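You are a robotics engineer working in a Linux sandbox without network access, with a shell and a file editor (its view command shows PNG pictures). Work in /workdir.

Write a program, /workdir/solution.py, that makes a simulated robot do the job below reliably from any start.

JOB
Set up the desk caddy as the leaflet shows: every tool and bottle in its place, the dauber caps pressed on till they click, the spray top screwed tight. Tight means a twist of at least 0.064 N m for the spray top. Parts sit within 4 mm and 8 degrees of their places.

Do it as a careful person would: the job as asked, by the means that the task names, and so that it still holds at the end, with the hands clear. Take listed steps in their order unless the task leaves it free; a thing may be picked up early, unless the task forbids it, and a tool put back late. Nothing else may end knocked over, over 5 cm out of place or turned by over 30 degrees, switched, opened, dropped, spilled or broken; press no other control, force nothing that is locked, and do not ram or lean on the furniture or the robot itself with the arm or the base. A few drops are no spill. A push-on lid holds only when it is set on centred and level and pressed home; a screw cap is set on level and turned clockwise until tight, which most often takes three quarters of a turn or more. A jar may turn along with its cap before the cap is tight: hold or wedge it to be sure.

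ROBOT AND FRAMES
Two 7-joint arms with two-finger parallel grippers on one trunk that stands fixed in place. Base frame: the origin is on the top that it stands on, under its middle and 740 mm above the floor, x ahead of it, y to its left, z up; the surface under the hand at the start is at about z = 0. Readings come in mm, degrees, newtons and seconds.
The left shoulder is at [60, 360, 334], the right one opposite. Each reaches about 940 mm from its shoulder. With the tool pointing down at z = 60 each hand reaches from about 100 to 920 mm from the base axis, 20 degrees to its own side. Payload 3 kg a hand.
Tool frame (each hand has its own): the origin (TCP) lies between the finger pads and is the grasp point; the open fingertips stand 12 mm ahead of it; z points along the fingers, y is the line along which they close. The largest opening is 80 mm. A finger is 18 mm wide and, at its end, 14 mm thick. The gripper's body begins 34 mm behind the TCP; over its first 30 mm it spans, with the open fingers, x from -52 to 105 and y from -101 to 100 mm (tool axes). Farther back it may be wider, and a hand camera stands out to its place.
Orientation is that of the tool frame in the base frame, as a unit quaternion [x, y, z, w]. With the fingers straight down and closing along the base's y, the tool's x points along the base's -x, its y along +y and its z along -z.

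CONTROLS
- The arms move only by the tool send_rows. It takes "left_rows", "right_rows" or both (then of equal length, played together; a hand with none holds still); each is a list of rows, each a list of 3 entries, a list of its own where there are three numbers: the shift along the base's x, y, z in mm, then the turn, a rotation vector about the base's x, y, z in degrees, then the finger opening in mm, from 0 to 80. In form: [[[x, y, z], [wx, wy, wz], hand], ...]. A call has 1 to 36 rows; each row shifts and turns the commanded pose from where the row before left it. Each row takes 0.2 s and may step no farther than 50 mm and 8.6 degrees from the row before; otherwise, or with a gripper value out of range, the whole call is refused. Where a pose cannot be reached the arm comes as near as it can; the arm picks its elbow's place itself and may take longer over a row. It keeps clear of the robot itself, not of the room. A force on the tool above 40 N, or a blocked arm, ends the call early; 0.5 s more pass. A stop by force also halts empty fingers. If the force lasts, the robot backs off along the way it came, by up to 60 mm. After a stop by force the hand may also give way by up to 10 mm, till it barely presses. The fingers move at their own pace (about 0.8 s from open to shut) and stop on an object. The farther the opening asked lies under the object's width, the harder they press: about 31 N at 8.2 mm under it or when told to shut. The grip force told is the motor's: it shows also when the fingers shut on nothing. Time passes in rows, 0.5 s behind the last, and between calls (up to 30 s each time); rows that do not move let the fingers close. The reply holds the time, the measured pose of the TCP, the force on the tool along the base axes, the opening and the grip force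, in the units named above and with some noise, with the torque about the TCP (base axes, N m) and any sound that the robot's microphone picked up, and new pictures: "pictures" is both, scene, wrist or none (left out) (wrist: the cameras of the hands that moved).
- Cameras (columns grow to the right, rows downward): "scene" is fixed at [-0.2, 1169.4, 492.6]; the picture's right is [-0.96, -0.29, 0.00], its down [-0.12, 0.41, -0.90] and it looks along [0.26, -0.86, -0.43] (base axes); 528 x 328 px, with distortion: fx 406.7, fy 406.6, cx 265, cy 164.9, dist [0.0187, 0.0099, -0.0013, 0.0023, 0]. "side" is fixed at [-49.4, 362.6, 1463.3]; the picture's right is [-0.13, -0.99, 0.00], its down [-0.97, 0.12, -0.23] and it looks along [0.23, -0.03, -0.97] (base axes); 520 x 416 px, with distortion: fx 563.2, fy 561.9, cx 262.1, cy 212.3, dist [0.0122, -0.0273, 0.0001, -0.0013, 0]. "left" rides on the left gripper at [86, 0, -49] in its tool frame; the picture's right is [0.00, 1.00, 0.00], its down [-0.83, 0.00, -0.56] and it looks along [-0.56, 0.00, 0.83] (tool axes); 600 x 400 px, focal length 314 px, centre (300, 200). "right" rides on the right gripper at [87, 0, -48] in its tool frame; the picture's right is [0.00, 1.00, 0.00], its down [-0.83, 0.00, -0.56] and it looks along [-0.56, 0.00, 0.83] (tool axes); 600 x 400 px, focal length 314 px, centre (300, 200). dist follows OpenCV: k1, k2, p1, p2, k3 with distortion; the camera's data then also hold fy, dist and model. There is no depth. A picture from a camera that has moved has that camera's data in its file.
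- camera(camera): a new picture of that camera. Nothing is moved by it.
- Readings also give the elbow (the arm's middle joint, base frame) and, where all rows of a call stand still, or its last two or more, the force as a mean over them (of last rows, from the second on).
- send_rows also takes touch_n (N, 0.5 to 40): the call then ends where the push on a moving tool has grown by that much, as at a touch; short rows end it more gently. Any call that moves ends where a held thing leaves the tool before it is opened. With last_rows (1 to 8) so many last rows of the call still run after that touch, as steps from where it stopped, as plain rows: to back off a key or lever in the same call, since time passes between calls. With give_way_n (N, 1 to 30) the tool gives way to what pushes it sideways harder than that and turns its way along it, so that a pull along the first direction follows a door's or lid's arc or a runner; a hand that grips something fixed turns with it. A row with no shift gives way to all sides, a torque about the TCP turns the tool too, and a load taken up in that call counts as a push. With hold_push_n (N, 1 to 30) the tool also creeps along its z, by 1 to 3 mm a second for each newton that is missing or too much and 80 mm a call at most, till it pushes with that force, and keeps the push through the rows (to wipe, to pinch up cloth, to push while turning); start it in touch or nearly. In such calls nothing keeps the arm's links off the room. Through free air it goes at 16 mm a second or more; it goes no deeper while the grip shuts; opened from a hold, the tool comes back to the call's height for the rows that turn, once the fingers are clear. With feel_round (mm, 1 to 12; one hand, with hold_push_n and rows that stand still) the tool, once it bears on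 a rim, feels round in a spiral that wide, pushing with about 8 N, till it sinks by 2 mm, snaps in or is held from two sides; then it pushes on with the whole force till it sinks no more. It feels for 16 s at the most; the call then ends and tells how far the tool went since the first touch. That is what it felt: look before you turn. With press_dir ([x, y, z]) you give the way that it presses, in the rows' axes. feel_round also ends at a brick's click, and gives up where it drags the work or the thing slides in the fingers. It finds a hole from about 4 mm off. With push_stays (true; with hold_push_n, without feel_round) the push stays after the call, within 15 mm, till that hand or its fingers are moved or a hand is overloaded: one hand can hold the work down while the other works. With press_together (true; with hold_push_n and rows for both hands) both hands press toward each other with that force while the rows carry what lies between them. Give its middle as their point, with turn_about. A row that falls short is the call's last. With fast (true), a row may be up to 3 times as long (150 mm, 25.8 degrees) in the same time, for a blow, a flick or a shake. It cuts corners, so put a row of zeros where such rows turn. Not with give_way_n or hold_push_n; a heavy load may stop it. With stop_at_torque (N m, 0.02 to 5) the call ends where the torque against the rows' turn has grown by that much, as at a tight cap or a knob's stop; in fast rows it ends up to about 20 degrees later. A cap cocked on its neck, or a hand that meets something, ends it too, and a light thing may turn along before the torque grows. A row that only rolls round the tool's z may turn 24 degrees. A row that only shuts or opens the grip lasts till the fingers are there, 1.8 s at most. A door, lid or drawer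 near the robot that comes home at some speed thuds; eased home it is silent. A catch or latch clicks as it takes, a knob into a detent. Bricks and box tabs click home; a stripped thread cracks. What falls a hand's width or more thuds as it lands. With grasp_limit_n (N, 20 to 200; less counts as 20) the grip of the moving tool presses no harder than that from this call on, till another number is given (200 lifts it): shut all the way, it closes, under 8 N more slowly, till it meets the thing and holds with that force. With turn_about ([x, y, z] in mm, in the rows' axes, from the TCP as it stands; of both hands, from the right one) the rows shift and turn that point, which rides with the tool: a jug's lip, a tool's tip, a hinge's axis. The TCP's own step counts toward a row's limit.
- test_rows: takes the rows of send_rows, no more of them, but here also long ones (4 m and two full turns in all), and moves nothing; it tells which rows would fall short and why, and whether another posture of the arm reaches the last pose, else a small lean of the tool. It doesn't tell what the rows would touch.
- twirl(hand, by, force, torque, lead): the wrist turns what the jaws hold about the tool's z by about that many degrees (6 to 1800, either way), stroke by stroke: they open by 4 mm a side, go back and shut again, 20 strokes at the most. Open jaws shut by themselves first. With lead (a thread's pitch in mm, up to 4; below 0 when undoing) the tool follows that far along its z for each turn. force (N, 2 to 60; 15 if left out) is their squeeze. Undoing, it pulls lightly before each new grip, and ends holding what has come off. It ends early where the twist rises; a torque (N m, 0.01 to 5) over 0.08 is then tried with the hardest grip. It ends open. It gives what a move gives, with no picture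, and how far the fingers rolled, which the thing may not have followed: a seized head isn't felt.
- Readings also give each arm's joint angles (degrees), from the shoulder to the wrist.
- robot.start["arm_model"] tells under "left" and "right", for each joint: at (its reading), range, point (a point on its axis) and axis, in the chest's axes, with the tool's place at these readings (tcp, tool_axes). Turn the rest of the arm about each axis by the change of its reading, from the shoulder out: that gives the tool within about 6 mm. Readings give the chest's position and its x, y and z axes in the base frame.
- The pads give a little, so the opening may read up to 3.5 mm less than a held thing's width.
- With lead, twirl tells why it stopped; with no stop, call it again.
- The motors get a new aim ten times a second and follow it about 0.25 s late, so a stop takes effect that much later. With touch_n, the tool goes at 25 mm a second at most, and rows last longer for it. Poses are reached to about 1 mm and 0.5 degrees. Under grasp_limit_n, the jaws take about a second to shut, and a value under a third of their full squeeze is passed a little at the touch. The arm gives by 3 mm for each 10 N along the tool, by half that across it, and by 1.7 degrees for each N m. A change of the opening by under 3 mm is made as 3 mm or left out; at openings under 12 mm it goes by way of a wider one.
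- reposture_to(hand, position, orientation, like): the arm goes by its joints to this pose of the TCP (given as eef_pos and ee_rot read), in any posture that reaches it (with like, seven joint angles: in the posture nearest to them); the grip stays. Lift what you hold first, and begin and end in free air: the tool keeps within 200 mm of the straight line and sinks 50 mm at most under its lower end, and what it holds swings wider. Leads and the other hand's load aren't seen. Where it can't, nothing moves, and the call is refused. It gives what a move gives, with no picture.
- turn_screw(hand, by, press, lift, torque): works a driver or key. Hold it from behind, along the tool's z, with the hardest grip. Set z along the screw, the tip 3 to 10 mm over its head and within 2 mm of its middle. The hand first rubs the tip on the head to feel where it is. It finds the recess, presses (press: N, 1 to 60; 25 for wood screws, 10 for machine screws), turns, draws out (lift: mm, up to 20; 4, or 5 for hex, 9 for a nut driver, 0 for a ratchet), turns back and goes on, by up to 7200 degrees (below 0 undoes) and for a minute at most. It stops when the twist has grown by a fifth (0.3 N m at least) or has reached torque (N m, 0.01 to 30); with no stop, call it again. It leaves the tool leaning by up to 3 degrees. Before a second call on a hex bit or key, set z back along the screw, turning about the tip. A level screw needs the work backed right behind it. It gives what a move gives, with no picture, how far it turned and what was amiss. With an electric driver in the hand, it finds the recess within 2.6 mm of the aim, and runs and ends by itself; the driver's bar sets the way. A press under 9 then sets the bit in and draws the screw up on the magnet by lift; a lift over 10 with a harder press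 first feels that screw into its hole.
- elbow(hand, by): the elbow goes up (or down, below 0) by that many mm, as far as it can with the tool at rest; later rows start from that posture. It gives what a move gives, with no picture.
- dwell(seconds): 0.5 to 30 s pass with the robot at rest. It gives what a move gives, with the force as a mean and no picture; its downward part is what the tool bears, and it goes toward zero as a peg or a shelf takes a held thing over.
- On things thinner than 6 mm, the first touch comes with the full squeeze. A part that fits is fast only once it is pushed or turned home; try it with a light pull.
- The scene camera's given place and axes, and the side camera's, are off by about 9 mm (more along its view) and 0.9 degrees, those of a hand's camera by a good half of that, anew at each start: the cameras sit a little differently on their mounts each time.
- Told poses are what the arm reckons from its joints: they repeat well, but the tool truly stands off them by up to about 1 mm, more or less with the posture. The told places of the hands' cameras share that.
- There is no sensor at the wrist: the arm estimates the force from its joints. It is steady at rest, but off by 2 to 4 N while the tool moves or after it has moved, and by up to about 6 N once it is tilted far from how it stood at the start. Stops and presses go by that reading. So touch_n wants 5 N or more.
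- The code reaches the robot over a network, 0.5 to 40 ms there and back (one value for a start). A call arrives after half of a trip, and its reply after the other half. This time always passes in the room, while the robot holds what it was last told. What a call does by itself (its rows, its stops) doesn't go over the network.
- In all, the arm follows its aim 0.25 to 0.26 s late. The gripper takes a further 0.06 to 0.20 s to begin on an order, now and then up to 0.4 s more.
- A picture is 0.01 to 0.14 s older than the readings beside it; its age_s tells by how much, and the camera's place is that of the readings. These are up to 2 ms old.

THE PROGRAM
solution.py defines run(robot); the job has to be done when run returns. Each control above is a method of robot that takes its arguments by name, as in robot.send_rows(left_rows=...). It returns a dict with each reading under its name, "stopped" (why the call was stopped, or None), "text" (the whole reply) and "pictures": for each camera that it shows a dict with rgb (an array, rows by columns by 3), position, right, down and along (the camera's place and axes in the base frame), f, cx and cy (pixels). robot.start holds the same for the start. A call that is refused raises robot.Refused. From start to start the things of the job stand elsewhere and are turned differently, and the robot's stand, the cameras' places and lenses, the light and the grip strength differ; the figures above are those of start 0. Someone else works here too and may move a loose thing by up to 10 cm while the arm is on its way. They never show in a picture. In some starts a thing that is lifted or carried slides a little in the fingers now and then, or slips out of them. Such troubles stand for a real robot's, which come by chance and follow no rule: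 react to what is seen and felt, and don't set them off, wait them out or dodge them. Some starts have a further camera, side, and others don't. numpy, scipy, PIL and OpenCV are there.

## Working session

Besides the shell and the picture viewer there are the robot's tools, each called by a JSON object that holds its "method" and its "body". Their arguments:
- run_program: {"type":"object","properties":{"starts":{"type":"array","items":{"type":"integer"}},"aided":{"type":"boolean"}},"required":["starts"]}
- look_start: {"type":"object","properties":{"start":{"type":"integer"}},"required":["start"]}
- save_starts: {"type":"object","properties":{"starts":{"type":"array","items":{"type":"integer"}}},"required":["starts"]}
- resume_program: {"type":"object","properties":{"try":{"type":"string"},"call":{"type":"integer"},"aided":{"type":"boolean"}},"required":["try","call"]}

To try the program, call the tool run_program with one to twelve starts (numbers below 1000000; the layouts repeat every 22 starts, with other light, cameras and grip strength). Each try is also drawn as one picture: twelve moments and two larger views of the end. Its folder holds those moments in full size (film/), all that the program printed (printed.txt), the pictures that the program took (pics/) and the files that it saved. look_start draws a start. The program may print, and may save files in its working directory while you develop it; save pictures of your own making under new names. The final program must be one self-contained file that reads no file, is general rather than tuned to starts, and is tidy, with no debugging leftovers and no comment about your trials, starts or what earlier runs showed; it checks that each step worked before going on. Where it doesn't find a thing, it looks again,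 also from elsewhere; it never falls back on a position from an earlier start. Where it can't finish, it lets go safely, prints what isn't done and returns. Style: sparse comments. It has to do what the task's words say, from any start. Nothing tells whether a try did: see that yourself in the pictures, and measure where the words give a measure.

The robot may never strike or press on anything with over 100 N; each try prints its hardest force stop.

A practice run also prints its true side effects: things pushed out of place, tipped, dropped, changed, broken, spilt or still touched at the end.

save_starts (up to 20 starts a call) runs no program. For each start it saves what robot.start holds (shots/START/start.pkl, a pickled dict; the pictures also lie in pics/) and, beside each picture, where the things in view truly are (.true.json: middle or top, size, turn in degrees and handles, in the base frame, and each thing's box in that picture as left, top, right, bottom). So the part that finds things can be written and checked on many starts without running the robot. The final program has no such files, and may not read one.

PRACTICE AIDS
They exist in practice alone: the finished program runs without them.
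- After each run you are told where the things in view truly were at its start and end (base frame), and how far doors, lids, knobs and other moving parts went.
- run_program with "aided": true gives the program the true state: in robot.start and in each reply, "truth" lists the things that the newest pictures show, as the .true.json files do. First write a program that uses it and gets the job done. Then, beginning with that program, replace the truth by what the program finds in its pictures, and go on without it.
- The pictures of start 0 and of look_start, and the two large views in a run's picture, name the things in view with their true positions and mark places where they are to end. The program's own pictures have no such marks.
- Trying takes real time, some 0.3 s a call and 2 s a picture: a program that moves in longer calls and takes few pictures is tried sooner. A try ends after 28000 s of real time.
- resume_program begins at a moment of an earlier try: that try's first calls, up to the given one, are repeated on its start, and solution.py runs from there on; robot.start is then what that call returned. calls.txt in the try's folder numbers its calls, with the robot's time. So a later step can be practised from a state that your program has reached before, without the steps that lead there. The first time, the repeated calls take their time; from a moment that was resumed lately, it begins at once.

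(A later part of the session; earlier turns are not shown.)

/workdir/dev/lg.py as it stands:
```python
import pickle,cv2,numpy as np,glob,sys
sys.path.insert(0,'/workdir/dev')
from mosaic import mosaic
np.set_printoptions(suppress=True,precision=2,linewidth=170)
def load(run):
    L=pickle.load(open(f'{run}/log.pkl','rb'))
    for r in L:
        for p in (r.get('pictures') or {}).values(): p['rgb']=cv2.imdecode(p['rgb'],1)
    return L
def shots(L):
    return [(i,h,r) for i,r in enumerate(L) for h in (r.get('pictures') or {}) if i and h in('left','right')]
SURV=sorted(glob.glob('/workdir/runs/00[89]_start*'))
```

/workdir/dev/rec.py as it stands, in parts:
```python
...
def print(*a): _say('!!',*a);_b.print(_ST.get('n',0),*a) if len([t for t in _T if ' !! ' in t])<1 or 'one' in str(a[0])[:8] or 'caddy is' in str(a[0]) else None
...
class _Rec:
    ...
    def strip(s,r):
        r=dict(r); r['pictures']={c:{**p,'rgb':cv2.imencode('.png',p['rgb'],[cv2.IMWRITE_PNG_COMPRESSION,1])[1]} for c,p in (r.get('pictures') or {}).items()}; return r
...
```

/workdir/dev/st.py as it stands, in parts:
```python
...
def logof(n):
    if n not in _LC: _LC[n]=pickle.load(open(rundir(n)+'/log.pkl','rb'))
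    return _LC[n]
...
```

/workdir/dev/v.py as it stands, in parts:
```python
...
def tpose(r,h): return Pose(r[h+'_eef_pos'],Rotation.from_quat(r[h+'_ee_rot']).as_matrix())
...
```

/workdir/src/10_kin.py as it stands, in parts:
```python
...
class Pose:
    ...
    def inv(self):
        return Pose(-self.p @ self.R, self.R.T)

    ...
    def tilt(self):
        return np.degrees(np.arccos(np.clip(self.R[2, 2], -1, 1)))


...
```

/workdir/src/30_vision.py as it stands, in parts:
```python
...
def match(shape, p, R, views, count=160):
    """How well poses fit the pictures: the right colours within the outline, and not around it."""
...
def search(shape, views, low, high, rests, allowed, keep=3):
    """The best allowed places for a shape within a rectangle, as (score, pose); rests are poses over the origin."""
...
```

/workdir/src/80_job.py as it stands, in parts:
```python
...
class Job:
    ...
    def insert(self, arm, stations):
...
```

```bash
cd /workdir && for f in dev/rec.py dev/hooks.py dev/build.py dev/sb.py dev/tr.py dev/calls.py dev/ev.py dev/st.py dev/sv.py dev/ed.py; do echo "## $f"; cat $f; done; ls runs | tail -30
```

```text
## dev/rec.py
import pickle as _pickle, traceback as _tb, time as _time, builtins as _b
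CAP_T,CAP_N=1900,10
_T=[];LOG=[];_ST={}
def _say(*a):
    _T.append('%d t%.0f '%(_ST.get('n',0),_ST.get('t',0))+' '.join(str(x) for x in a))
    with open('trace.txt','a') as f: f.write(_T[-1]+'\n')
def print(*a): _say('!!',*a);_b.print(_ST.get('n',0),*a) if len([t for t in _T if ' !! ' in t])<1 or 'one' in str(a[0])[:8] or 'caddy is' in str(a[0]) else None
def _world():
    j=_ST.get('job')
    if not j: return None
    tp=lambda q:None if q is None else (q.p.copy(),q.R.copy())
    return {'things':{n:(tp(t.pose),t.host and t.host.name,t.fast) for n,t in j.world.things.items()},'wall':j.world.wall,
      'arms':{a.name:(tp(a.camera.error),a.camera.tables,a.held and a.held.name,tp(a.hold),a.taken and [tp(x) for x in a.taken],a.opening) for a in j.arms}}
class _Rec:
    def __init__(s,robot):
        s.r=robot; s.start=dict(robot.start); s.Refused=robot.Refused; LOG.append(s.strip(robot.start))
    def strip(s,r):
        r=dict(r); r['pictures']={c:{**p,'rgb':cv2.imencode('.png',p['rgb'],[cv2.IMWRITE_PNG_COMPRESSION,1])[1]} for c,p in (r.get('pictures') or {}).items()}; return r
    def __getattr__(s,n):
        f=getattr(s.r,n)
        def g(**k):
            w=_world();_ST['n']=len(LOG)
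            if _ST.get('t',0)>CAP_T or sum(' !! ' in t for t in _T)>CAP_N: raise RuntimeError('dev cap')
            try: r=f(**k)
            except s.Refused as e:
                LOG.append({'call':(n,k),'refused':str(e),'world':w});_say('refused',n,str(e)[:80]); raise
            LOG.append({**s.strip(r),'call':(n,k),'world':w});_ST['t']=r.get('clock',_ST.get('t',0))
            odd={a:b for a,b in r.items() if any(x in a for x in ('leant','hardest','heard','out of reach','felt','feel')) and 'every row' not in a}
            if odd: _say('  odd',str(odd)[:200])
            if n=='test_rows' and 'fall short' in r['text']: _say('  test',r['text'][r['text'].find('fall short'):][12:90])
            return r
        return g
def _wrap(cls,name,before=None,after=None):
    f=getattr(cls,name)
    def g(s,*a,**k):
        if before: _say(name,before(s,*a,**k))
        r=f(s,*a,**k)
        if after and (txt:=str(after(s,r,*a,**k)))!='[]': _say('  '+name,txt)
        return r
    setattr(cls,name,g)
def _gd(g):
    a=-g.R[:,2];return 's%.0f b%.0f y%.0f'%(g.p[2],np.degrees(np.arccos(np.clip(a[2],-1,1)))*(-1 if g.R[2,0]<0 else 1),heading(g.R[:,1])-90)
def _pd(q): return None if q is None else '%s y%.1f t%.0f'%(q.p.round(1),twist(q.R),q.tilt())
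HOOKS
_run=run
def run(robot):
    np.set_printoptions(suppress=True,precision=2,linewidth=170)
    robot=_Rec(robot)
    init=Job.__init__
    def keep(s,r): init(s,r);_ST['job']=s
    Job.__init__=keep
    try: _run(robot)
    except Exception as e: _say(_tb.format_exc());_b.print('CRASH',repr(e)[:80])
    finally:
        j=_ST.get('job');LOG[0]['clutter']=j and j.world.clutter[::5,::5];LOG[0]['bulk']=j and j.world.bulk[::5,::5];_pickle.dump(LOG,open('log.pkl','wb'))
## dev/hooks.py
_wrap(Job,'take',lambda s,t,p:f'{t.name} {p.arm.name} {_gd(p.grip.pose)} c{p.cost:.1f} at {_pd(t.pose)}')
_wrap(Job,'insert',lambda s,a,st:f'{a.held.name} {a.name} {_gd(a.hold.inv())} c{st[0].cost:.1f}')
_wrap(Job,'hand_over',lambda s,a,g,st:f'{a.held.name} {a.name} {_gd(a.hold.inv())} -> {_gd(g.pose)}')
_wrap(Job,'put_down',lambda s,a,st,p:f'{a.held.name} {a.name} {_pd(p)}')
_wrap(Job,'shove',lambda s,t,a,st,sh:f'{t.name} {a.name} {sh.round()}')
_wrap(Job,'abandon',lambda s,a:a.held.name)
_wrap(Job,'press',lambda s,c:c.name)
_wrap(Job,'set_aside',lambda s,c:c.name)
_wrap(Job,'screw',lambda s,a:'',lambda s,r,a:r)
_wrap(Job,'aim',None,lambda s,r,a,st:f'{(r[0].p-a.pose.p).round(1)} {rotvec(r[0].R@a.pose.R.T).round(1)} {r[1]}')
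_wrap(Lookout,'seek',lambda s,t,*a:t.name,lambda s,r,t,*a:_pd(t.pose))
_wrap(Lookout,'inspect',lambda s:'')
_wrap(Lookout,'calibrate',None,lambda s,r,*a:str([np.r_[x.camera.error.p,rotvec(x.camera.error.R)].round(1).tolist() for x in s.arms])+_pd(s.world['caddy'].pose))
_wrap(World,'find',None,lambda s,r,t,*a,**k:f'{t.name} {_pd(r[0])} {r[1]:.2f}')
_sight=Lookout.sight
def _sight2(s,t,v,*a):
    p0=t.pose;pose,sure=s.world.settle(t,t.pose,v,s.world.relief(t,clutter=False))
    _say('  sight',t.name,(pose(t.shape.centre)-p0(t.shape.centre)).round(1),'%.1f'%twist(pose.R@p0.R.T),'%.2f'%sure);return _sight(s,t,v,*a)
Lookout.sight=_sight2
_ch=Lookout.check_hold
def _ch2(s,a,v,*x,**k):
    h0,t0=a.taken[0],a.taken;r=_ch(s,a,v,*x,**k);t=a.held;rel=s.world.relief(t,clutter=False)
    _say('  hold',(a.taken[1].R.T@(a.hold.p-h0.p)).round(1),rotvec(a.hold.R@h0.R.T).round(1),'like %.2f'%s.world.likeness(t,t.pose,v,rel)[0],'own' if v[0].camera is a.camera else 'wit%d'%len(v),'w',a.width,'SLID'*(a.taken is not t0));return r
Lookout.check_hold=_ch2
_wrap(Arm,'feel',None,lambda s,r,*l,**k:f'{r} left {(s.pose.p-l[-1][0].p).round(1)} F{s.reading("contact_force").round()}')
_wrap(Arm,'push',None,lambda s,r,*l,**k:f'{s.pose.p.round(1)} Fz{s.reading("contact_force")[2]:.0f} Tz{s.reading("wrist_torque")[2]} {(r["stopped"] or "")[:150]}')
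_wrap(Pilot,'travel',None,lambda s,r,a,*l,**k:f'{a.name} {a.pose.p.round()} c{r.cost:.1f} q{a.posture.round().astype(int).tolist()}')
_wrap(Lookout,'audit',None,lambda s,r,v:[t.name for t in s.world.things.values() if t.doubted])
## dev/build.py
"""build.py final | dev [extra files...]"""
import sys,glob
mode=sys.argv[1];extra=sys.argv[2:]
parts=[open(p).read() for p in sorted(glob.glob('/workdir/src/*.py'))+extra]
if mode!='final': parts.append(open('/workdir/dev/rec.py').read().replace('HOOKS',open('/workdir/dev/hooks.py').read()))
open('/workdir/solution.py','w').write('\n\n'.join(p.strip('\n')+'\n' for p in parts))
## dev/sb.py
"""sb.py prefix : setbacks of each try, each with the step before it"""
import sys,glob,re
for run in sorted(glob.glob('/workdir/runs/'+sys.argv[1]+'*')):
    out=[];step='';n=0;last=None
    for l in open(run+'/trace.txt'):
        m=re.match(r'(\d+) t(\d+) (.*)',l)
        if not m:
            if 'Error' in l and 'dev cap' not in l: out.append(l.strip()[:100])
            continue
        t=re.sub(r'\s+',' ',m[3]);last=m
        if m[3].startswith('!!'):
            key=t[3:70]
            if out and out[-1].endswith(key) or (out and out[-1].rstrip('+').endswith(key)): out[-1]+='+'
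            else: out.append(f'{m[1]} {key}')
        elif 'odd' in t and 'snap' not in t: out.append(f'{m[1]} {t[:90]}')
        elif re.match('shove|set_aside|abandon',m[3]): out.append(f'{m[1]} {t[:40]}')
    print(run[-3:],f'L{int(run.split("start")[1])%22} t{last[2]}:',' | '.join(out))
## dev/tr.py
"""tr.py run [lo hi] : compact trace (steps only without a range)"""
import sys,glob,re
run=sorted(glob.glob('/workdir/runs/'+sys.argv[1]+'*'))[-1];lo,hi=map(int,sys.argv[2:4]) if len(sys.argv)>3 else (0,10**6)
seen={};n=0
for l in open(run+'/trace.txt'):
    m=re.match(r'(\d+) t\d+ (.*)',l)
    if not m:
        if "Error" in l and "dev cap" not in l: print(l.rstrip()[:150])
        continue
    i,t=int(m[1]),m[2]
    if not lo<=i<=hi or (len(sys.argv)<4 and t.startswith('  ') and 'odd' not in t): continue
    k=(i,t);seen[k]=seen.get(k,0)+1
    if seen[k]==1:
        print(i,re.sub(r'\s+',' ',t)[:170]);n+=1
        if n>=70: print('...');break
## dev/calls.py
"""calls.py run lo hi : what was asked and what came of it"""
import sys; sys.path.insert(0,'/workdir/dev')
from st import *
L=logof(sys.argv[1]);rd={}
for i,x in enumerate(L):
    c=x.get('call')
    if c and int(sys.argv[2])<=i<=int(sys.argv[3]):
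        h=c[1].get('hand') or ('left' if 'left_rows' in c[1] else 'right');rows=c[1].get(h+'_rows')
        want=np.add(rd[h+'_eef_pos'],np.sum([r[0] for r in rows],0)) if rows else c[1].get('position')
        print(i,c[0][:6],h[0],len(rows or ()),'want',np.round(want or 0 if not rows else want),'got',x.get(h+'_eef_pos'),np.round(x.get(h+'_joint angles',0)),(x.get('refused') or x.get('stopped') or '')[:60],{k:str(v)[:170] for k,v in x.items() if 'short' in k or 'reach' in k} if len(sys.argv)>4 else '')
    rd.update(x)
## dev/ev.py
"""ev.py run [lo hi] [names]: model minus truth (centre, axis/yaw) for held things, or named things, at each picture"""
import sys; sys.path.insert(0,'/workdir/dev')
from st import *
n=sys.argv[1];L=logof(n);lo,hi=map(int,sys.argv[2:4]) if len(sys.argv)>3 else (0,10**6);names=sys.argv[4].split(',') if len(sys.argv)>4 else None
last={}
for i in picidx(n):
    if not lo<=i<=hi or i+1>=len(L): continue
    w=L[i+1]['world'];out=[]
    for t in L[i].get('truth') or []:
        nm=NAMES.get(t['name'],t['name'])
        if nm not in w['things'] or w['things'][nm][0] is None: continue
        held=[h for h in HANDS if w['arms'][h][2]==nm]
        if not (any(nm.startswith(x) for x in names) if names else held): continue
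        p=Pose(*w['things'][nm][0]);s=SHAPES[nm];c=p((s.corners.min(0)+s.corners.max(0))/2)
        txt=f"{nm[:6]} d{(c-t['centre']).round(1)} tilt {p.tilt():.1f}/{t['tilt']} yaw {twist(p.R):.0f}/{t['yaw']:.0f}"
        if held:
            r=[x for x in L[:i+1] if held[0]+'_eef_pos' in x][-1];txt+=f" true-in-hand {tpose(r,held[0]).inv()(t['centre']).round(1)}"
        out.append(txt)
    if out: print(i,' | '.join(out))
## dev/st.py
from v import *
class _R:
    class Refused(Exception): pass
    def test_rows(s,**k): return {'text':''}
_LC={}
def rundir(n): return sorted(glob.glob('/workdir/runs/'+n+'*'))[-1]
def logof(n):
    if n not in _LC: _LC[n]=pickle.load(open(rundir(n)+'/log.pkl','rb'))
    return _LC[n]
def state(n,i,after=False):
    """job with readings after call i and the world as before it (or before the next call)"""
    L=logof(n);r=_R();r.start=L[0];j=Job(r);rd=j.arms[0].readings
    for x in L[:i+1]: rd.update({k:v for k,v in x.items() if k!='pictures'})
    w=L[min(i+after,len(L)-1)]['world'];W=j.world;W.wall=w['wall'];P=lambda a:a and Pose(*a)
    for name,(p,h,f) in w['things'].items(): W[name].pose,W[name].host,W[name].fast=P(p),h and W[h],f
    W.clutter=np.kron(L[0]['clutter'],np.ones((5,5),np.float32));W.bulk=np.kron(L[0]['bulk'],np.ones((5,5)))>0
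    for a in j.arms:
        e,t,h,hold,tk,a.opening=w['arms'][a.name];a.camera.error,a.camera.tables=P(e),(list(t) if isinstance(t,list) else [np.array(L[40]['world']['arms'][a.name][1])]*6)
        a.held,a.hold,a.taken=h and W[h],P(hold),tk and tuple(map(P,tk))
        if a.held: a.held.pose=a.pose@a.hold
    j.arm=j.view=None
    for a in j.arms:
        p=(L[i].get('pictures') or {}).get(a.name)
        if p: j.arm,j.view=a,a.view({'pictures':{a.name:{**p,'rgb':cv2.imdecode(p['rgb'],1)}}})
    j.rec=L[i];return j
def picidx(n): return [i for i,r in enumerate(logof(n)) if i and set(r.get('pictures') or ())&set(HANDS)]
## dev/sv.py
"""sv.py cols scale[/box] run:i[-j][:names] ...  draws the model's outlines (after the call's processing)"""
import sys; sys.path.insert(0,'/workdir/dev')
from st import *
ims=[];lab=[];sc,_,box=sys.argv[2].partition('/');sc=float(sc)
for a in sys.argv[3:]:
    n,i,*rest=a.split(':');lo,_,hi=i.partition('-')
    for i in [i for i in picidx(n) if int(lo)<=i<=int(hi or lo)]:
        j=state(n,i,True);W=j.world;v=j.view;held=[x.held for x in j.arms];mid=None
        im=cv2.resize(v.rgb[...,::-1],None,fx=sc,fy=sc,interpolation=cv2.INTER_CUBIC)
        for t in W.things.values():
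            if t.pose is None or t.name=='leaflet' or (rest and not any(t.name.startswith(x) for x in rest[0].split(','))): continue
            if rest and t.name.startswith(rest[0].split(',')[0]): mid=(v.project(t.centre)[0]+.5)*sc
            P=outline(t.shape,t.pose,v,W.relief(*held,t,clutter=False).hides if t not in held else None)[0]
            for u in ((v.project(P)[0]+.5)*sc).astype(int):
                if u.min()>=0: im[u[1]:u[1]+1+(sc>2.4),u[0]:u[0]+1+(sc>2.4)]=(0,0,255) if t in held else (0,255,255)
        if box:
            mid=np.clip(mid if mid is not None else (0,0),0,im.shape[1::-1]);im=cv2.getRectSubPix(im,(int(box),)*2,(int(mid[0])+.5,int(mid[1])+.5))[::-1,::-1]
        ims.append(np.ascontiguousarray(im));lab.append(f'{n[-3:]}:{i}{j.arm.name[0]}')
mosaic(ims,'/workdir/view/a.png',int(sys.argv[1]),1,lab)
## dev/ed.py
def sub(p,*pairs):
    p='/workdir/'+p;s=open(p).read()
    for a,b in pairs:
        assert s.count(a)==1,(p,a,s.count(a));s=s.replace(a,b)
    open(p,'w').write(s)
def between(p,a,b,new):
    p='/workdir/'+p;s=open(p).read();i=s.index(a);k=s.index(b,i) if b else len(s);open(p,'w').write(s[:i]+new+s[k:])
024_start100
024_start12
024_start122
024_start144
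024_start166
024_start34
024_start56
024_start78
025_start78
026_start56
027_start46
028_start56
029_start49
029_start59
029_start64
030_start49
030_start59
030_start64
031_start220
031_start221
031_start222
031_start223
031_start224
031_start225
031_start226
031_start227
031_start228
031_start229
031_start230
031_start231
```

```bash
cd /workdir && python dev/sb.py 031
```

```text
220 L0 t344: 82 divider: it has shifted in the fingers | 89 divider: it won't go in+ | 149 divider: it has shifted in the fingers | 164 divider: the left hand finds no way there+++ | 209 abandon divider | 227 black dauber: the left hand finds no way there++
221 L1 t957: 59 set_aside third cap | 99 third cap: the right hand finds no way there | 99 set_aside dome brush | 157 third cap: the right hand finds no way there | 157 shove third cap right [-21. -77. 0.] | 193 third cap: the right hand finds no way there | 193 third cap: no hand gets at it+ | 491 spray top: the right hand fell short | 495 spray top: it isn't where it was | 549 spray top: the left hand shut to 0 mm, not 22+++
222 L2 t1345: 447 glue pen: it won't go in+++++++ | 604 abandon glue pen | 690 mop brush: it won't go in++
223 L3 t787: 146 first cap: it has shifted in the fingers | 153 first cap: it won't go in++ | 226 second cap: it won't go in+ | 293 spritz bottle: it has shifted in the fingers | 300 spritz bottle: it won't go in | 312 spritz bottle: it has shifted in the fingers | 337 spritz bottle: it won't go in | 375 mister: it won't go in
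224 L4 t703: 81 divider: it has shifted in the fingers | 89 set_aside third cap | 89 set_aside mister | 124 set_aside spray top | 124 set_aside dome brush | 238 teal dauber: the right hand finds no way there+ | 285 teal dauber: the right hand fell short+ | 289 teal dauber: stopped in row 18 (right hand): the force on the tool  | 296 teal dauber: it won't go in++ | 332 abandon teal dauber | 356 pink dauber: it won't go in+
225 L5 t635: 86 divider: it won't go in | 97 divider: it has shifted in the fingers | 117 set_aside spray top | 186 first cap: it has shifted in the fingers | 229 third cap: it won't go in | 241 third cap: it has shifted in the fingers++ | 277 third cap: it won't go in | 280 third cap: it has shifted in the fingers++ | 301 abandon third cap
226 L6 t1227: 83 divider: it has shifted in the fingers | 91 divider: it won't go in | 103 divider: it has shifted in the fingers | 202 second cap: it has shifted in the fingers | 339 spray top: it has shifted in the fingers | 538 glue pen: it won't go in+++++
227 L7 t1185: 239 scrubber: it won't go in | 414 dome brush: it isn't where it was | 441 cup: it isn't where it was+++++++ | 616 glue pen: it won't go in
228 L8 t283: 69 divider: it has shifted in the fingers | 71 divider: the left hand fell short | 73 divider: stopped in row 13 (left hand): the force on the tool passe | 80 divider: it won't go in+ | 118 divider: it has shifted in the fingers+ | 151 divider: the right hand finds no way there | 151 abandon divider | 154 set_aside spray top | 154 set_aside cup | 169 cup: the right hand finds no way there++
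229 L9 t1414: 298 spray top: it won't go in+++++ | 541 cup: no hand gets at it++ | 773 Not done: cup, glue pen, detail brush, mop brush
230 L10 t1264: 123 first cap: the right hand finds no way there | 465 glue pen: it won't go in+++++++ | 607 abandon glue pen | 644 mop brush: the left hand finds no way there | 644 mop brush: no hand gets at it
231 L11 t1374: 121 first cap: it has shifted in the fingers | 180 second cap: the left hand finds no way there | 234 third cap: the left hand finds no way there+ | 330 scrubber: it won't go in | 713 glue pen: the glue pen is nowhere to be seen | 747 detail brush: the detail brush is nowhere to be seen | 781 mop brush: no hand gets at it | 815 creaser: no hand gets at it | 857 ruler: the hand met something | 863 ruler: the right hand shut to 0 mm, not 22
```

```bash
cd /workdir && for s in 221 222 223 227 229; do echo "== $s"; grep -n "screw" runs/031_start$s/trace.txt | head -5; done; grep -c push runs/031_start*/trace.txt
```

```text
== 221
284:354 t656 screw 
== 222
218:280 t596 screw 
291:388 t720   screw True
== 223
== 227
232:300 t647 screw 
305:408 t766   screw True
== 229
271:339 t799 screw 
398:525 t1023   screw True
runs/031_start220/trace.txt:2
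runs/031_start221/trace.txt:93
runs/031_start222/trace.txt:77
runs/031_start223/trace.txt:14
runs/031_start224/trace.txt:7
runs/031_start225/trace.txt:7
runs/031_start226/trace.txt:69
runs/031_start227/trace.txt:77
runs/031_start228/trace.txt:2
runs/031_start229/trace.txt:140
runs/031_start230/trace.txt:70
runs/031_start231/trace.txt:160
```

```bash
cd /workdir && cat > dev/scr.py <<'E'
"""scr.py prefix: screw traces, one line a stroke"""
import sys,glob,re
import numpy as np
for run in sorted(glob.glob('/workdir/runs/'+sys.argv[1]+'*')):
    on=False;cur=[];last=None;out=[]
    for l in open(run+'/trace.txt'):
        m=re.match(r'(\d+) t\d+ (.*)',l)
        if not m: continue
        t=m[2]
        if t.startswith('screw'): on=True;continue
        if on and t.strip().startswith('push'):
            k=re.search(r'\[\s*(\S+)\s+(\S+)\s+(\S+)\s*\] Fz(\S+) Tz(\S+)',t)
            if last and int(m[1])>last+1 and cur: out.append(cur);cur=[]
            cur.append((float(k[3].strip(']')),float(k[4]),float(k[5])));last=int(m[1])
        elif on and not t.strip().startswith(('test','odd')):
            on=False
            if cur: out.append(cur)
            print(run[-3:],t.strip()[:30],' | '.join('z%.1f-%.1f F%.0f T%.2f±%.2f'%(c[0][0],c[-1][0],np.mean([x[1] for x in c]),np.mean([x[2] for x in c[1:]] or [0]),np.std([x[2] for x in c[1:]] or [0])) for c in out));out=[];cur=[];last=None
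E
python dev/scr.py 031
```

```text
221 !! spray top: the right hand f z97.0-95.4 F18 T0.14±0.08 | z92.7-91.7 F17 T0.09±0.03 | z90.8-89.9 F17 T0.15±0.06 | z90.4-89.9 F18 T0.09±0.04 | z89.0-87.8 F17 T0.13±0.05 | z87.8-85.6 F17 T0.17±0.09 | z87.0-84.5 F17 T0.31±0.07 | z86.8-84.4 F17 T0.24±0.07 | z85.8-84.5 F18 T0.25±0.07 | z86.3-84.6 F17 T0.24±0.06
222 screw True z96.8-94.9 F17 T0.07±0.03 | z94.2-92.9 F17 T0.03±0.04 | z92.4-90.8 F18 T0.07±0.04 | z94.3-92.2 F17 T0.02±0.06 | z90.3-89.0 F17 T0.04±0.07 | z89.8-88.4 F17 T0.07±0.08 | z88.1-87.3 F17 T0.13±0.06 | z87.1-87.1 F18 T0.18±0.05
226 screw True z97.3-94.9 F18 T0.01±0.11 | z93.7-92.2 F17 T0.04±0.08 | z92.0-90.9 F16 T-0.02±0.09 | z91.0-89.8 F17 T-0.03±0.04 | z88.6-87.9 F17 T-0.05±0.10 | z89.0-88.2 F17 T0.10±0.08 | z87.5-87.6 F17 T0.17±0.11
227 screw True z97.0-96.0 F17 T0.08±0.04 | z95.1-94.0 F18 T0.10±0.07 | z93.6-92.6 F18 T0.08±0.06 | z93.8-92.4 F18 T0.05±0.05 | z93.4-92.4 F18 T0.10±0.04 | z92.2-90.8 F18 T0.02±0.10 | z91.0-90.2 F17 T0.10±0.08 | z89.1-88.7 F19 T0.19±0.08
229 screw True z99.5-98.5 F17 T-0.03±0.05 | z96.3-94.9 F18 T0.02±0.06 | z96.0-94.2 F17 T-0.01±0.03 | z93.6-92.3 F17 T0.01±0.04 | z93.6-92.0 F17 T-0.03±0.07 | z91.9-90.5 F18 T-0.07±0.03 | z91.2-89.6 F18 T0.02±0.05 | z90.2-89.4 F17 T0.10±0.06 | z90.1-89.4 F18 T0.05±0.06 | z90.4-89.3 F17 T0.05±0.04 | z90.4-87.4 F17 T0.03±0.06 | z89.5-89.5 F17 T0.05±0.05 | z89.2-87.4 F21 T0.10±0.05 | z89.3-89.2 F21 T0.11±0.04
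230 screw True z92.8-92.5 F18 T0.04±0.07 | z89.3-88.3 F17 T0.01±0.03 | z89.0-88.2 F18 T0.02±0.03 | z88.4-87.6 F18 T0.02±0.07 | z86.4-85.7 F17 T-0.00±0.09 | z85.6-84.7 F17 T0.00±0.04 | z84.1-83.3 F18 T-0.00±0.03 | z84.6-83.8 F18 T0.00±0.04 | z84.4-83.8 F17 T0.05±0.05 | z84.0-83.8 F18 T0.18±0.11
231 screw True z97.0-95.7 F17 T0.03±0.03 | z95.4-93.9 F17 T0.02±0.08 | z95.3-94.2 F18 T-0.00±0.06 | z94.0-92.8 F18 T-0.03±0.07 | z93.2-92.1 F18 T-0.01±0.05 | z92.0-90.9 F18 T-0.00±0.04 | z91.0-90.9 F18 T0.10±0.07 | z89.7-89.3 F23 T0.04±0.03 | z89.8-89.3 F21 T0.09±0.05 | z89.5-89.1 F22 T0.05±0.05 | z89.6-89.3 F21 T0.07±0.06 | z89.8-89.4 F25 T0.09±0.05 | z89.2-89.1 F29 T0.07±0.04 | z89.3-89.0 F28 T0.09±0.06 | z90.5-89.0 F27 T0.15±0.04 | z89.9-89.3 F27 T0.10±0.06 | z89.7-89.4 F28 T0.11±0.05
```

```bash
cd /workdir && cat > /tmp/a.py <<'E'
import sys; sys.path.insert(0,'/workdir/dev')
from st import *
for s in (221,222,226,227,229,230,231):
    L=logof(f'031_start{s}')
    idx=[i for i,x in enumerate(L) if x.get('call') and x['call'][1].get('hold_push_n') and any(abs(r[1][2])>7 for k in ('left_rows','right_rows') for r in x['call'][1].get(k,[]))]
    h='left' if 'left_rows' in L[idx[0]]['call'][1] else 'right'
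    for part in (idx[8:24],idx[-16:]):
        F=np.mean([L[i][h+'_contact_force'] for i in part],0);T=np.mean([L[i][h+'_wrist_torque'] for i in part],0)
        w=L[part[-1]]['world'];hold=Pose(*w['arms'][h][3]).inv()
        x=L[part[-1]]
        print(s,h,'F',F.round(1),'T',T.round(2),'w',x[h+'_width'],x[h+'_finger_force'],'s',hold.p.round(1),'tilt %.1f'%(180-tpose(x,h).tilt()),'off',(np.array(x[h+'_eef_pos'])-w['things']['spritz bottle'][0][0]).round(1))
print({k:v for k,v in L[idx[0]-1].items() if k not in('world','pictures','truth','text','call') and ('right' not in k or h=='right') and 'joint' not in k})
E
python /tmp/a.py
```

```text
221 right F [-3.6 -2.1 17.2] T [ 0.03 -0.2   0.12] w 22.2 33.9 s [ 0.1  0.2 17.5] tilt 0.2 off [-0.3  1.2 83.9]
221 right F [-5.8 -1.2 17.1] T [ 0.24 -0.17  0.25] w 21.9 33.9 s [ 0.1  0.2 17.5] tilt 0.7 off [ 0.9  1.6 78.6]
222 right F [-0.3 -1.4 17.4] T [-0.01  0.16  0.05] w 21.8 28.2 s [-0.2  0.  18. ] tilt 0.1 off [ 0.2  2.8 84.8]
222 right F [-1.9 -0.4 17.3] T [0.07 0.18 0.16] w 21.8 28.1 s [-0.2  0.  18. ] tilt 0.6 off [-0.3  2.7 81.1]
226 right F [-4.3 -2.6 16.8] T [-0.16 -0.24  0.01] w 21.9 30.7 s [ 0.4  0.5 17.8] tilt 0.5 off [ 0.5  2.9 84.9]
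226 right F [-5.5  0.5 17.3] T [-0.08 -0.05  0.14] w 21.9 30.7 s [ 0.4  0.5 17.8] tilt 0.7 off [-0.3  2.1 81.6]
227 left F [-1.2  2.9 17.8] T [0.11 0.11 0.09] w 21.8 35.4 s [ 0.2 -0.2 18. ] tilt 0.3 off [ 1.8 -0.6 86.6]
227 left F [ 0.3  1.8 17.9] T [0.05 0.13 0.14] w 21.8 35.1 s [ 0.2 -0.2 18. ] tilt 0.3 off [ 1.9 -0.7 82.7]
229 right F [ 0.4 -2.7 17.5] T [-0.22  0.02  0.  ] w 21.8 25.0 s [ 0.9 -2.9 17.6] tilt 0.1 off [ 0.8  0.6 88.2]
229 right F [-2.8  0.4 21.1] T [-0.13 -0.03  0.11] w 21.9 25.0 s [ 0.9 -2.9 17.6] tilt 0.4 off [ 0.4  1.6 83.2]
230 right F [-1.  -2.7 17.5] T [-0.04  0.02  0.01] w 22.0 36.9 s [-0.5 -1.5 14. ] tilt 0.3 off [-0.1  2.7 79.9]
230 right F [-0.5 -0.3 17.6] T [-0.04 -0.04  0.09] w 22.0 37.2 s [-0.5 -1.5 14. ] tilt 0.6 off [ 0.3  3.1 77.8]
231 left F [-1.2  2.7 17.7] T [-0.18  0.22  0.01] w 21.6 34.4 s [ 0.6 -0.6 17.7] tilt 0.1 off [ 0.8 -1.5 88.2]
231 left F [ 1.1  2.4 27.8] T [-0.17  0.25  0.1 ] w 21.8 34.9 s [ 0.6 -0.6 17.7] tilt 0.3 off [ 0.7 -2.5 83.4]
{'stopped': None, 'clock': 674.3, 'left_eef_pos': [267.4, 8.8, 97.0], 'left_ee_rot': [0.806, 0.592, -0.001, 0.001], 'left_contact_force': [-0.7, 6.5, 17.3], 'left_mean force': [-0.72, 6.66, 16.51], 'left_wrist_torque': [-0.27, 0.17, 0.11], 'left_width': 21.8, 'left_finger_force': 34.5, 'left_elbow': [110.1, 256.0, 639.0], 'chest position': [0.0, 0.1, 334.1], 'chest axes': [[1.0, 0.0, 0.0001], [0.0, 1.0, 0.0], [-0.0001, 0.0, 1.0]]}
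```

```bash
cd /workdir && python dev/tr.py 031_start229 255 340
```

```text
255  travel right [ 204. -754. 380.] c0.0 q[-69, -24, -1, 137, 0, 68, 0]
261  travel left [152. -42. 53.] c1.0 q[69, 32, 4, 120, 7, 73, 8]
262  sight spray top [-0.7 -0.1 0. ] -1.2 0.68
263  feel False left [ 0.4 0.1 -0.9] F[ 1. -1. -0.]
265  hold [-0. 0. -0.] [-0. -0. 0.] like 0.69 own w 22.2 
265 put_down spray top left [200. -52. 5.3] y0.0 t28
267  travel left [199. -55. 63.] c1.2 q[-19, 60, 64, 147, -129, 28, 60]
268  hold [ 0.1 -0.1 -0. ] [-0. -0. 0.] like 0.49 own w 22.2 
269  feel True left [ 0.2 -0.3 4. ] F[2. 1. 5.]
272  find spray top [201.5 -33.9 15. ] y-3.1 t105 0.35
272  find spray top [200.5 -49. 0. ] y0.0 t0 0.54
272  find spray top None 0.00
272 take spray top right s18 b0 y0 c4.4 at [200.5 -49. 0. ] y0.0 t0
278  travel left [204. 754. 380.] c0.0 q[-70, -24, 0, 137, 0, 68, 1]
284  travel right [202. -50. 55.] c1.7 q[20, 12, 35, 162, -41, 10, -190]
285  sight spray top [-0.3 -0.8 0. ] 0.0 0.61
286  feel False left [ 0.3 0. -0.1] F[-1. 0. 2.]
288  hold [ 0. -0.1 0. ] [-0. -0. -0.] like 0.63 own w 21.8 
288 insert spray top right s17 b0 y-75 c1.0
293  travel right [267. 216. 127.] c1.0 q[70, 27, 0, 114, 0, 39, -20]
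294  hold [-2. -0. -0.2] [0. 0. 0.] like 0.71 own w 21.7 
294  sight caddy [-0. -1.2 0. ] 0.5 0.76
294  aim [ 0.8 0.9 -30. ] [ 0. 0. -0.] True
295  feel True left [ 0.5 0.4 13.7] F[-0. 0. 0.]
296  push [268.5 216.8 105.4] Fz9 Tz-0.08 
297  feel True left [ 0.6 -1. 13.3] F[0. 0. 2.]
298 !! spray top: it won't go in
298 insert spray top right s18 b-0 y-75 c1.0
300  travel right [268. 216. 127.] c1.0 q[66, 27, 5, 114, -3, 39, -33]
301  hold [-2.2 -0. -0.2] [0. 0. 0.] like 0.74 own w 21.7 
301  sight caddy [-0. 0.1 0. ] 0.1 0.75
301  aim [ -0.6 1.3 -30.1] [-0.2 0.1 -0. ] True
302  feel True left [ 0.1 1.1 13.7] F[0. 1. 1.]
303  push [266.9 218.5 105.1] Fz7 Tz0.03 
304  feel True left [-0.6 -1. 13.4] F[1. 2. 1.]
305 !! spray top: it won't go in
305 insert spray top right s18 b-0 y-75 c1.0
307  travel right [267. 216. 128.] c1.0 q[64, 27, 6, 114, -4, 40, -32]
308  hold [-2. -0. -0.2] [0. 0. 0.] like 0.78 own w 21.7 
308  sight caddy [-0. 0. 0.] -0.0 0.82
308  aim [ -0.2 0.6 -31.6] [-0.1 -0. 0. ] True
309  feel True left [ 0.5 0.1 13.4] F[-1. 0. 2.]
310  push [267.8 217.8 105. ] Fz8 Tz0.01 
311  feel True left [ 0. -1.3 13.7] F[1. 1. 2.]
312 !! spray top: it won't go in
312 insert spray top right s18 b-0 y-75 c1.0
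314  travel right [267. 216. 128.] c1.0 q[62, 27, 8, 114, -5, 40, -31]
315  hold [-2.2 -0. -0.2] [0. 0. 0.] like 0.67 own w 21.7 
315  sight caddy [ 0.2 -0.1 0. ] 0.1 0.76
315  aim [ -0.1 1.3 -31. ] [-0.1 -0.1 0. ] True
316  feel True left [-0.4 1.1 13.5] F[1. 1. 1.]
317  push [266.7 217.3 105.3] Fz8 Tz0.06 
318  feel True left [-0.5 0.5 13.5] F[1. 2. 3.]
319 !! spray top: it won't go in
319 insert spray top right s18 b-0 y-75 c1.0
321  travel right [268. 216. 127.] c1.0 q[61, 27, 9, 114, -6, 40, -31]
322  hold [-2.1 -0. -0.2] [0. 0. 0.] like 0.74 own w 21.7 
322  sight caddy [-0.1 0.1 0. ] -0.1 0.77
322  aim [ -0.3 1.1 -30.1] [-0.1 -0. 0. ] True
323  feel True left [-0.5 0.5 13.4] F[1. 3. 3.]
324  push [267.1 217.9 105. ] Fz8 Tz-0.01 
325  feel True left [ 0.4 -0.3 13.4] F[-1. 1. 3.]
326 !! spray top: it won't go in
326 insert spray top right s18 b-0 y-75 c1.0
328  travel right [268. 216. 128.] c1.0 q[60, 28, 11, 113, -8, 40, -30]
329  hold [-1.8 -0. -0.1] [0. 0. 0.] like 0.69 own w 21.7 
329  sight caddy [-0.1 0. 0. ] -0.0 0.80
329  aim [ -0.2 -0.1 -31. ] [ 0.2 -0.1 -0. ] True
330  feel True left [ 1.1 0.7 13.3] F[-0. 1. 1.]
331  push [269. 217.3 105.6] Fz10 Tz-0.03 
...
```

```bash
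cd /workdir && python dev/sv.py 4 2.5/330 031_start229:272-312:spray,spritz
```

```text
(no output)
```

View /workdir/view/a.png

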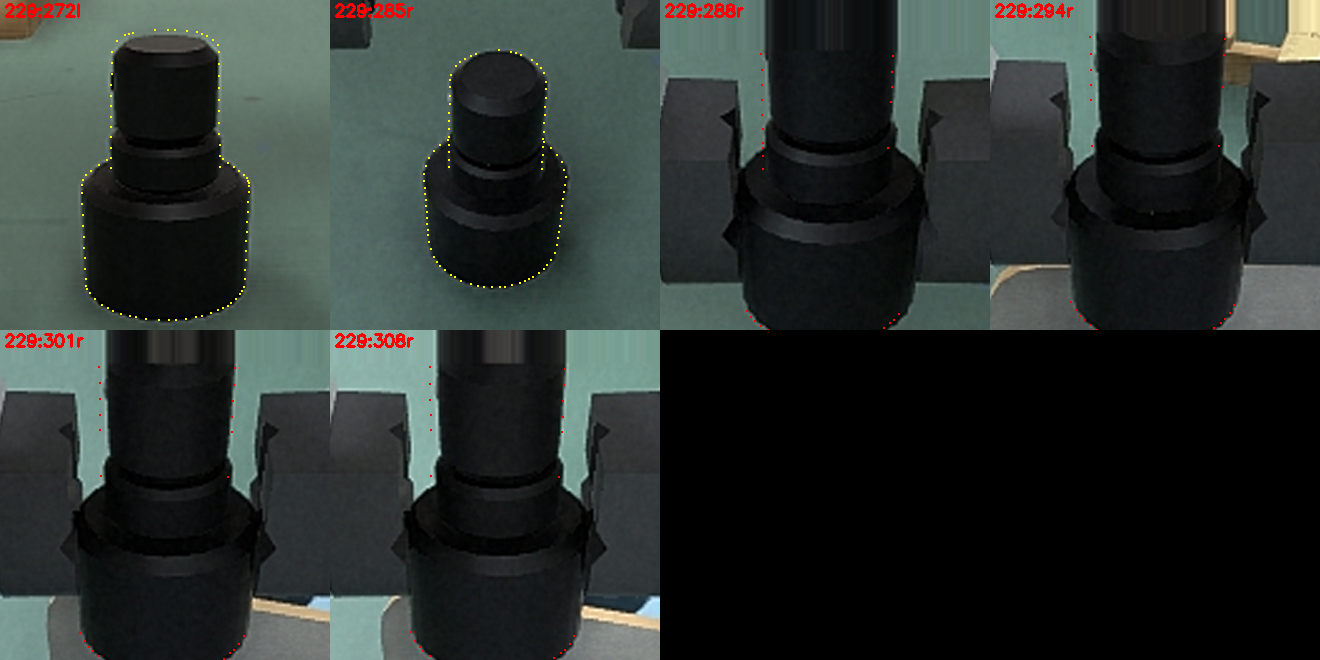

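```bash
cd /workdir && python dev/ev.py 031_start229 285 340 spritz,caddy; python dev/tr.py 031_start229 331 340; cat > /tmp/a.py <<'E'
import sys; sys.path.insert(0,'/workdir/dev')
from st import *
L=logof('031_start229')
for i in (296,303,331): print(i,L[i]['clock']-L[i-1]['clock'],{k:v for k,v in L[i].items() if k not in('world','pictures','truth','text','call') and 'left' not in k and 'right' not in k and 'chest' not in k})
print(L[296]['text'][:700])
E
python /tmp/a.py;  python dev/sv.py 2 1.1 031_start229:294:spray,spritz,caddy 031_start229:336:spray,spritz,caddy
```

```text
285 caddy d[ 0.2  0.6 -0.2] tilt 0.0/0 yaw -90/-90 | spritz d[ 0.6  1.3 -0.7] tilt 0.0/0 yaw -90/-77
288 caddy d[ 0.2  0.6 -0.2] tilt 0.0/0 yaw -90/-90 | spritz d[ 0.6  1.3 -0.7] tilt 0.0/0 yaw -90/-77
294 caddy d[ 0.2 -0.6 -0.2] tilt 0.0/0 yaw -90/-90 | spritz d[ 0.7 -0.2 -0.7] tilt 0.0/0 yaw -90/-77
301 caddy d[ 0.2 -0.5 -0.2] tilt 0.0/0 yaw -90/-90 | spritz d[-0.3 -0.2 -0.7] tilt 0.0/0 yaw -90/-74
308 caddy d[ 0.1 -0.5 -0.2] tilt 0.0/0 yaw -90/-90 | spritz d[ 0.7 -0.1 -0.7] tilt 0.0/0 yaw -90/-71
315 caddy d[ 0.4 -0.6 -0.2] tilt 0.0/0 yaw -90/-90 | spritz d[ 1.  -0.3 -0.7] tilt 0.0/0 yaw -90/-68
322 caddy d[ 0.3 -0.5 -0.2] tilt 0.0/0 yaw -90/-90 | spritz d[-0.1 -0.1 -0.7] tilt 0.0/0 yaw -90/-65
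329 caddy d[ 0.2 -0.5 -0.2] tilt 0.0/0 yaw -90/-90 | spritz d[-0.2 -0.1 -0.7] tilt 0.0/0 yaw -90/-62
336 caddy d[-0.4  1.  -0.2] tilt 0.0/0 yaw -90/-90 | spritz d[ 0.1  1.5 -0.7] tilt 0.0/0 yaw -90/-57
331  push [269. 217.3 105.6] Fz10 Tz-0.03 
332  feel True left [-0.1 1.4 13.5] F[-0. 0. 2.]
333 !! spray top: it won't go in
333 insert spray top right s18 b-0 y-75 c1.0
335  travel right [269. 212. 127.] c1.0 q[32, 34, 40, 113, -31, 44, -165]
336  hold [-2.9 -0.1 -0.2] [ 0. 0. -0.] like 0.76 own w 21.7 
336  sight caddy [-0.6 1.5 0. ] -0.2 0.92
336  aim [ -2.6 -0.4 -30.2] [-0. -0. 0.] True
337  feel True left [ 0.4 0. 13.2] F[0. 2. 1.]
338  push [267.7 215.3 99.5] Fz2 Tz-0.02 stopped in row 10 (right hand): it sank and bears again, or is held from two sides; the commanded pose is now the measured one
339  feel True left [0.3 0.2 7.8] F[0. 1. 2.]
339 screw 
296 17.199999999999932 {'stopped': None, 'clock': 632.8}
303 17.100000000000023 {'stopped': None, 'clock': 660.6}
331 17.200000000000045 {'stopped': None, 'clock': 772.0}
clock: 632.8
left_eef_pos: [203.5, 753.9, 380.1]
left_ee_rot: [-0.576, 0.818, 0.003, 0.0]
left_contact_force: [-0.1, -0.4, 0.6]
left_mean force: [-0.12, -0.36, 0.62]
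left_wrist_torque: [0.2, -0.15, -0.16]
left_width: 32.2
left_finger_force: 0.1
left_joint angles: [-70.0, -24.5, 0.1, 136.7, -0.3, 67.6, 0.6]
left_elbow: [41.0, 307.2, 655.8]
right_eef_pos: [268.5, 216.8, 105.4]
right_ee_rot: [-0.706, 0.708, 0.001, 0.0]
right_contact_force: [0.8, 1.9, 8.9]
right_mean force: [-0.26, 1.26, 8.65]
right_wrist_torque: [-0.2, 0.11, -0.08]
right_width: 21.7
right_finger_force: 24.7
right_joint angles: [68.8, 29.5, 1.3, 113.4, -0.9, 37.0, -19.2]
right_elbow: [139.8, -146.9, 568.0]
right joints allow a t
```

View /workdir/view/a.png

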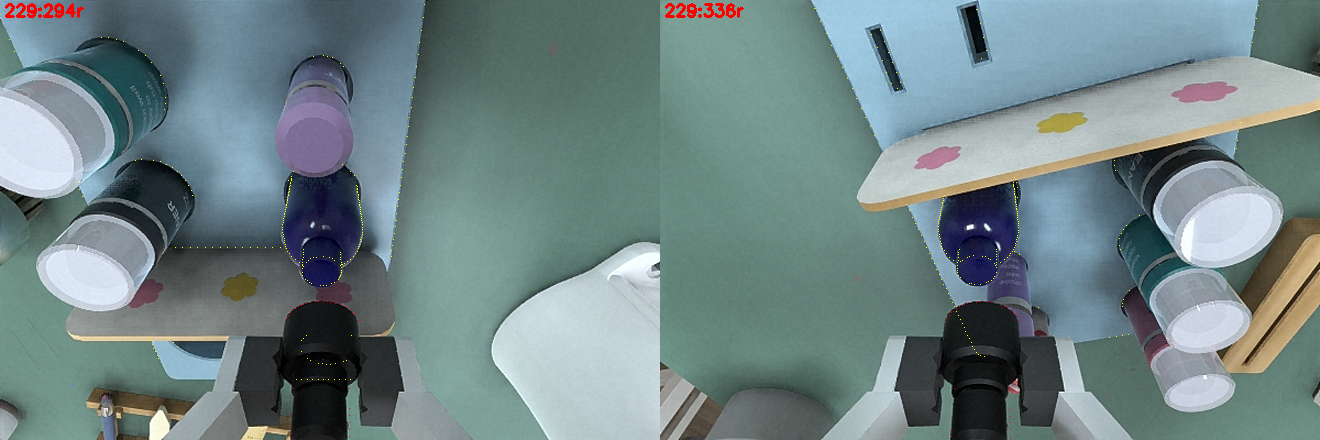

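```bash
cd /workdir && for d in runs/031*; do echo $d $(stat -c '%y' $d/trace.txt | cut -c12-19) $(ls $d/pics | wc -l) $(tail -1 $d/calls.txt | cut -c1-60); done; ls runs/031_start229; head -c 600 runs/031_start229/calls.txt; cat > /tmp/a.py <<'E'
import sys; sys.path.insert(0,'/workdir/dev')
from st import *
L=logof('031_start229')
t=0;gap=0;rows=0;sw=0;n=0
for a,b in zip(L,L[1:]):
    pass
prev=0;import collections;acc=collections.Counter();cnt=collections.Counter()
for x in L[1:]:
    if 'clock' in x:
        c=x['call'];k=c[0]+('_touch' if 'touch_n' in c[1] else '_push' if 'hold_push_n' in c[1] else '')
        nr=len(c[1].get('left_rows') or c[1].get('right_rows') or ())
        acc[k]+=x['clock']-prev;cnt[k]+=1;prev=x['clock']
        if k=='send_rows': acc['nominal']+=0.2*nr+0.5
print(acc,cnt)
E
python /tmp/a.py
```

```text
runs/031_start220 22:49:20 64 210 343.7 s send_rows
runs/031_start221 22:57:04 204 567 957.3 s send_rows
runs/031_start222 23:02:54 246 726 1344.7 s send_rows
runs/031_start223 22:55:19 152 374 786.7 s send_rows
runs/031_start224 22:53:30 130 373 702.7 s send_rows
runs/031_start225 22:52:58 142 300 634.7 s send_rows
runs/031_start226 23:01:24 246 633 1226.7 s send_rows
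runs/031_start227 22:59:38 246 616 1185.1 s send_rows
runs/031_start228 22:48:10 70 199 296.5 s test_rows
runs/031_start229 23:05:23 222 755 1413.5 s send_rows
runs/031_start230 23:02:02 224 643 1263.9 s send_rows
runs/031_start231 23:03:46 348 863 1373.5 s send_rows
calls.txt
film
film.png
log.pkl
pics
printed.txt
solution.py
trace.txt
1 1.5 s send_rows
2 2.6 s send_rows
3 4.5 s reposture_to
4 8.2 s reposture_to
5 10.3 s reposture_to
6 11.2 s send_rows
7 13.2 s reposture_to
8 14.9 s send_rows
9 17.0 s reposture_to
10 18.7 s send_rows
11 21.0 s reposture_to
12 22.7 s send_rows
13 24.8 s reposture_to
14 25.8 s send_rows
15 27.4 s reposture_to
16 28.3 s send_rows
17 30.3 s reposture_to
18 31.2 s send_rows
19 32.7 s reposture_to
20 33.7 s send_rows
21 35.4 s reposture_to
22 37.5 s reposture_to
23 38.5 s send_rows
24 40.4 s reposture_to
25 42.1 s send_rows
26 44.2 s reposture_to
27 45.9 s send_rows
28 47.5 s reposture_to
29 48.4 Counter({'send_rows': 750.5, 'nominal': 530.0999999999983, 'send_rows_push': 298.49999999999966, 'reposture_to': 212.80000000000007, 'send_rows_touch': 151.7000000000003}) Counter({'send_rows': 339, 'send_rows_push': 140, 'reposture_to': 76, 'send_rows_touch': 54})
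```

```bash
cd /workdir; for d in runs/031_start220 runs/031_start229 runs/031_start231; do stat -c '%y %n' $d/* | cut -c1-19,36-; done; stat -c '%y %n' solution.py src/* dev/sb.py dev/calls.py| cut -c1-19,36-
```

```text
1970-01-01 00:00:00 runs/031_start220/calls.txt
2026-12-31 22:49:27 runs/031_start220/film
1970-01-01 00:00:00 runs/031_start220/film.png
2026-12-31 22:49:20 runs/031_start220/log.pkl
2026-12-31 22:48:55 runs/031_start220/pics
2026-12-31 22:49:20 runs/031_start220/printed.txt
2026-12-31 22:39:11 runs/031_start220/solution.py
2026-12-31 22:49:20 runs/031_start220/trace.txt
1970-01-01 00:00:00 runs/031_start229/calls.txt
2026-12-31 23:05:43 runs/031_start229/film
1970-01-01 00:00:00 runs/031_start229/film.png
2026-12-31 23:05:24 runs/031_start229/log.pkl
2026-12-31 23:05:19 runs/031_start229/pics
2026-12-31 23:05:23 runs/031_start229/printed.txt
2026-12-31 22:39:09 runs/031_start229/solution.py
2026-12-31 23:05:23 runs/031_start229/trace.txt
1970-01-01 00:00:00 runs/031_start231/calls.txt
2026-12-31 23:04:09 runs/031_start231/film
1970-01-01 00:00:00 runs/031_start231/film.png
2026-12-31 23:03:46 runs/031_start231/log.pkl
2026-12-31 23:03:44 runs/031_start231/pics
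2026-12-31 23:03:46 runs/031_start231/printed.txt
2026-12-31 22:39:12 runs/031_start231/solution.py
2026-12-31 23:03:46 runs/031_start231/trace.txt
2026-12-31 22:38:49 solution.py
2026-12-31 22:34:24 src/10_kin.py
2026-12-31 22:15:46 src/20_shapes.py
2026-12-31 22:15:46 src/30_vision.py
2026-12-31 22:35:15 src/40_world.py
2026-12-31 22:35:44 src/50_arm.py
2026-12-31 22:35:44 src/60_plan.py
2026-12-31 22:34:24 src/70_pilot.py
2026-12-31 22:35:15 src/75_lookout.py
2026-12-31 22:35:15 src/80_job.py
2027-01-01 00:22:29 dev/sb.py
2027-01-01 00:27:01 dev/calls.py
```

```bash
cd /workdir && sed -n 1,46p dev/v.py | cut -c1-220
```

```text
import sys,glob,time; sys.path.insert(0,'/workdir/dev')
from lg import *
for _f in sorted(glob.glob('/workdir/src/[1-9]*.py')): exec(compile(open(_f).read(),_f,'exec'))
def tpose(r,h): return Pose(r[h+'_eef_pos'],Rotation.from_quat(r[h+'_ee_rot']).as_matrix())
def fing(r,h):
    T=tpose(r,h);w=r[h+'_width']/2
    return [T([(x*a,s*(w+y),z) for x in(-1,1) for a,y,z in((9,0,12),(9,14,12),(9,0,-6),(11,20,-6),(12,4,-30),(15,60,-34))]) for s in(-1,1)]
def views_of(L,cams=None):
    cams=cams or {h:Camera() for h in HANDS}
    V=[]
    for i,h,r in shots(L):
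        v=View(r['pictures'][h],cams[h],fing(r,h) if h+'_width' in r else ());v.i,v.h,v.r=i,h,r;V.append(v)
    return V,cams
def draw(v,items,scale=2,box=None):
    im=cv2.resize(v.rgb[...,::-1],None,fx=scale,fy=scale,interpolation=cv2.INTER_CUBIC);U=[]
    for s,p in items:
        P,n,_,_=outline(s,p,v);uv=(v.project(P)[0]+.5)*scale;U.append(uv)
        for a in uv.astype(int): im[max(a[1],0):a[1]+1+(scale>3),max(a[0],0):a[0]+1+(scale>3)]=(0,255,255)
    if box:
        U=np.vstack(U)
        if len(U)<3: return None
        c=(U.min(0)+U.max(0))/2;im=cv2.getRectSubPix(im,(box,box),(float(int(c[0]))+.5,float(int(c[1]))+.5))
    return im
import os
def calibrated(run,redo=False):
    L=load(run);V,cams=views_of(L);f=run+'/cal.pkl';s=SHAPES['caddy']
    if os.path.exists(f) and not redo:
        d=pickle.load(open(f,'rb'))
        for h in HANDS: cams[h].error=Pose(*d[h])
        p=Pose(*d['caddy'])
    else:
        t=L[0]['truth'][0];p=flat_pose(*t['centre'][:2],0,t['yaw'])
        for sl in(10,3,1.5): p,sup=fit(s,p,V,(10,10,.2,.05,.05,5),slack=sl,cameras=list(cams.values()))
        pickle.dump({'caddy':(p.p,p.R),**{h:(cams[h].error.p,cams[h].error.R) for h in HANDS}},open(f,'wb'))
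    V,cams=views_of(L,cams)
    return L,V,cams,p
NAMES={'desk caddy':'caddy','spotted cup':'cup','caddy divider':'divider','pocket ruler':'ruler','paper creaser':'creaser','mini mister':'mister','stamp scrubber':'scrubber','dauber cap':'cap'}
def truth_poses(r):
    out={}
    for t in r.get('truth') or []:
        n=NAMES.get(t['name'],t['name'])
        if n not in SHAPES: continue
        R=rz(t['yaw'])@rx(-t['tilt']);out[n]=Pose(np.array(t['centre'])-R@SHAPES[n].centre,R)
        if n=='cup': out[n].p+=R@[13,0,0]
        if t['tilt']==0 and t['foot_top_z'][0]==0: out[n].p[2]=0
    return out
```

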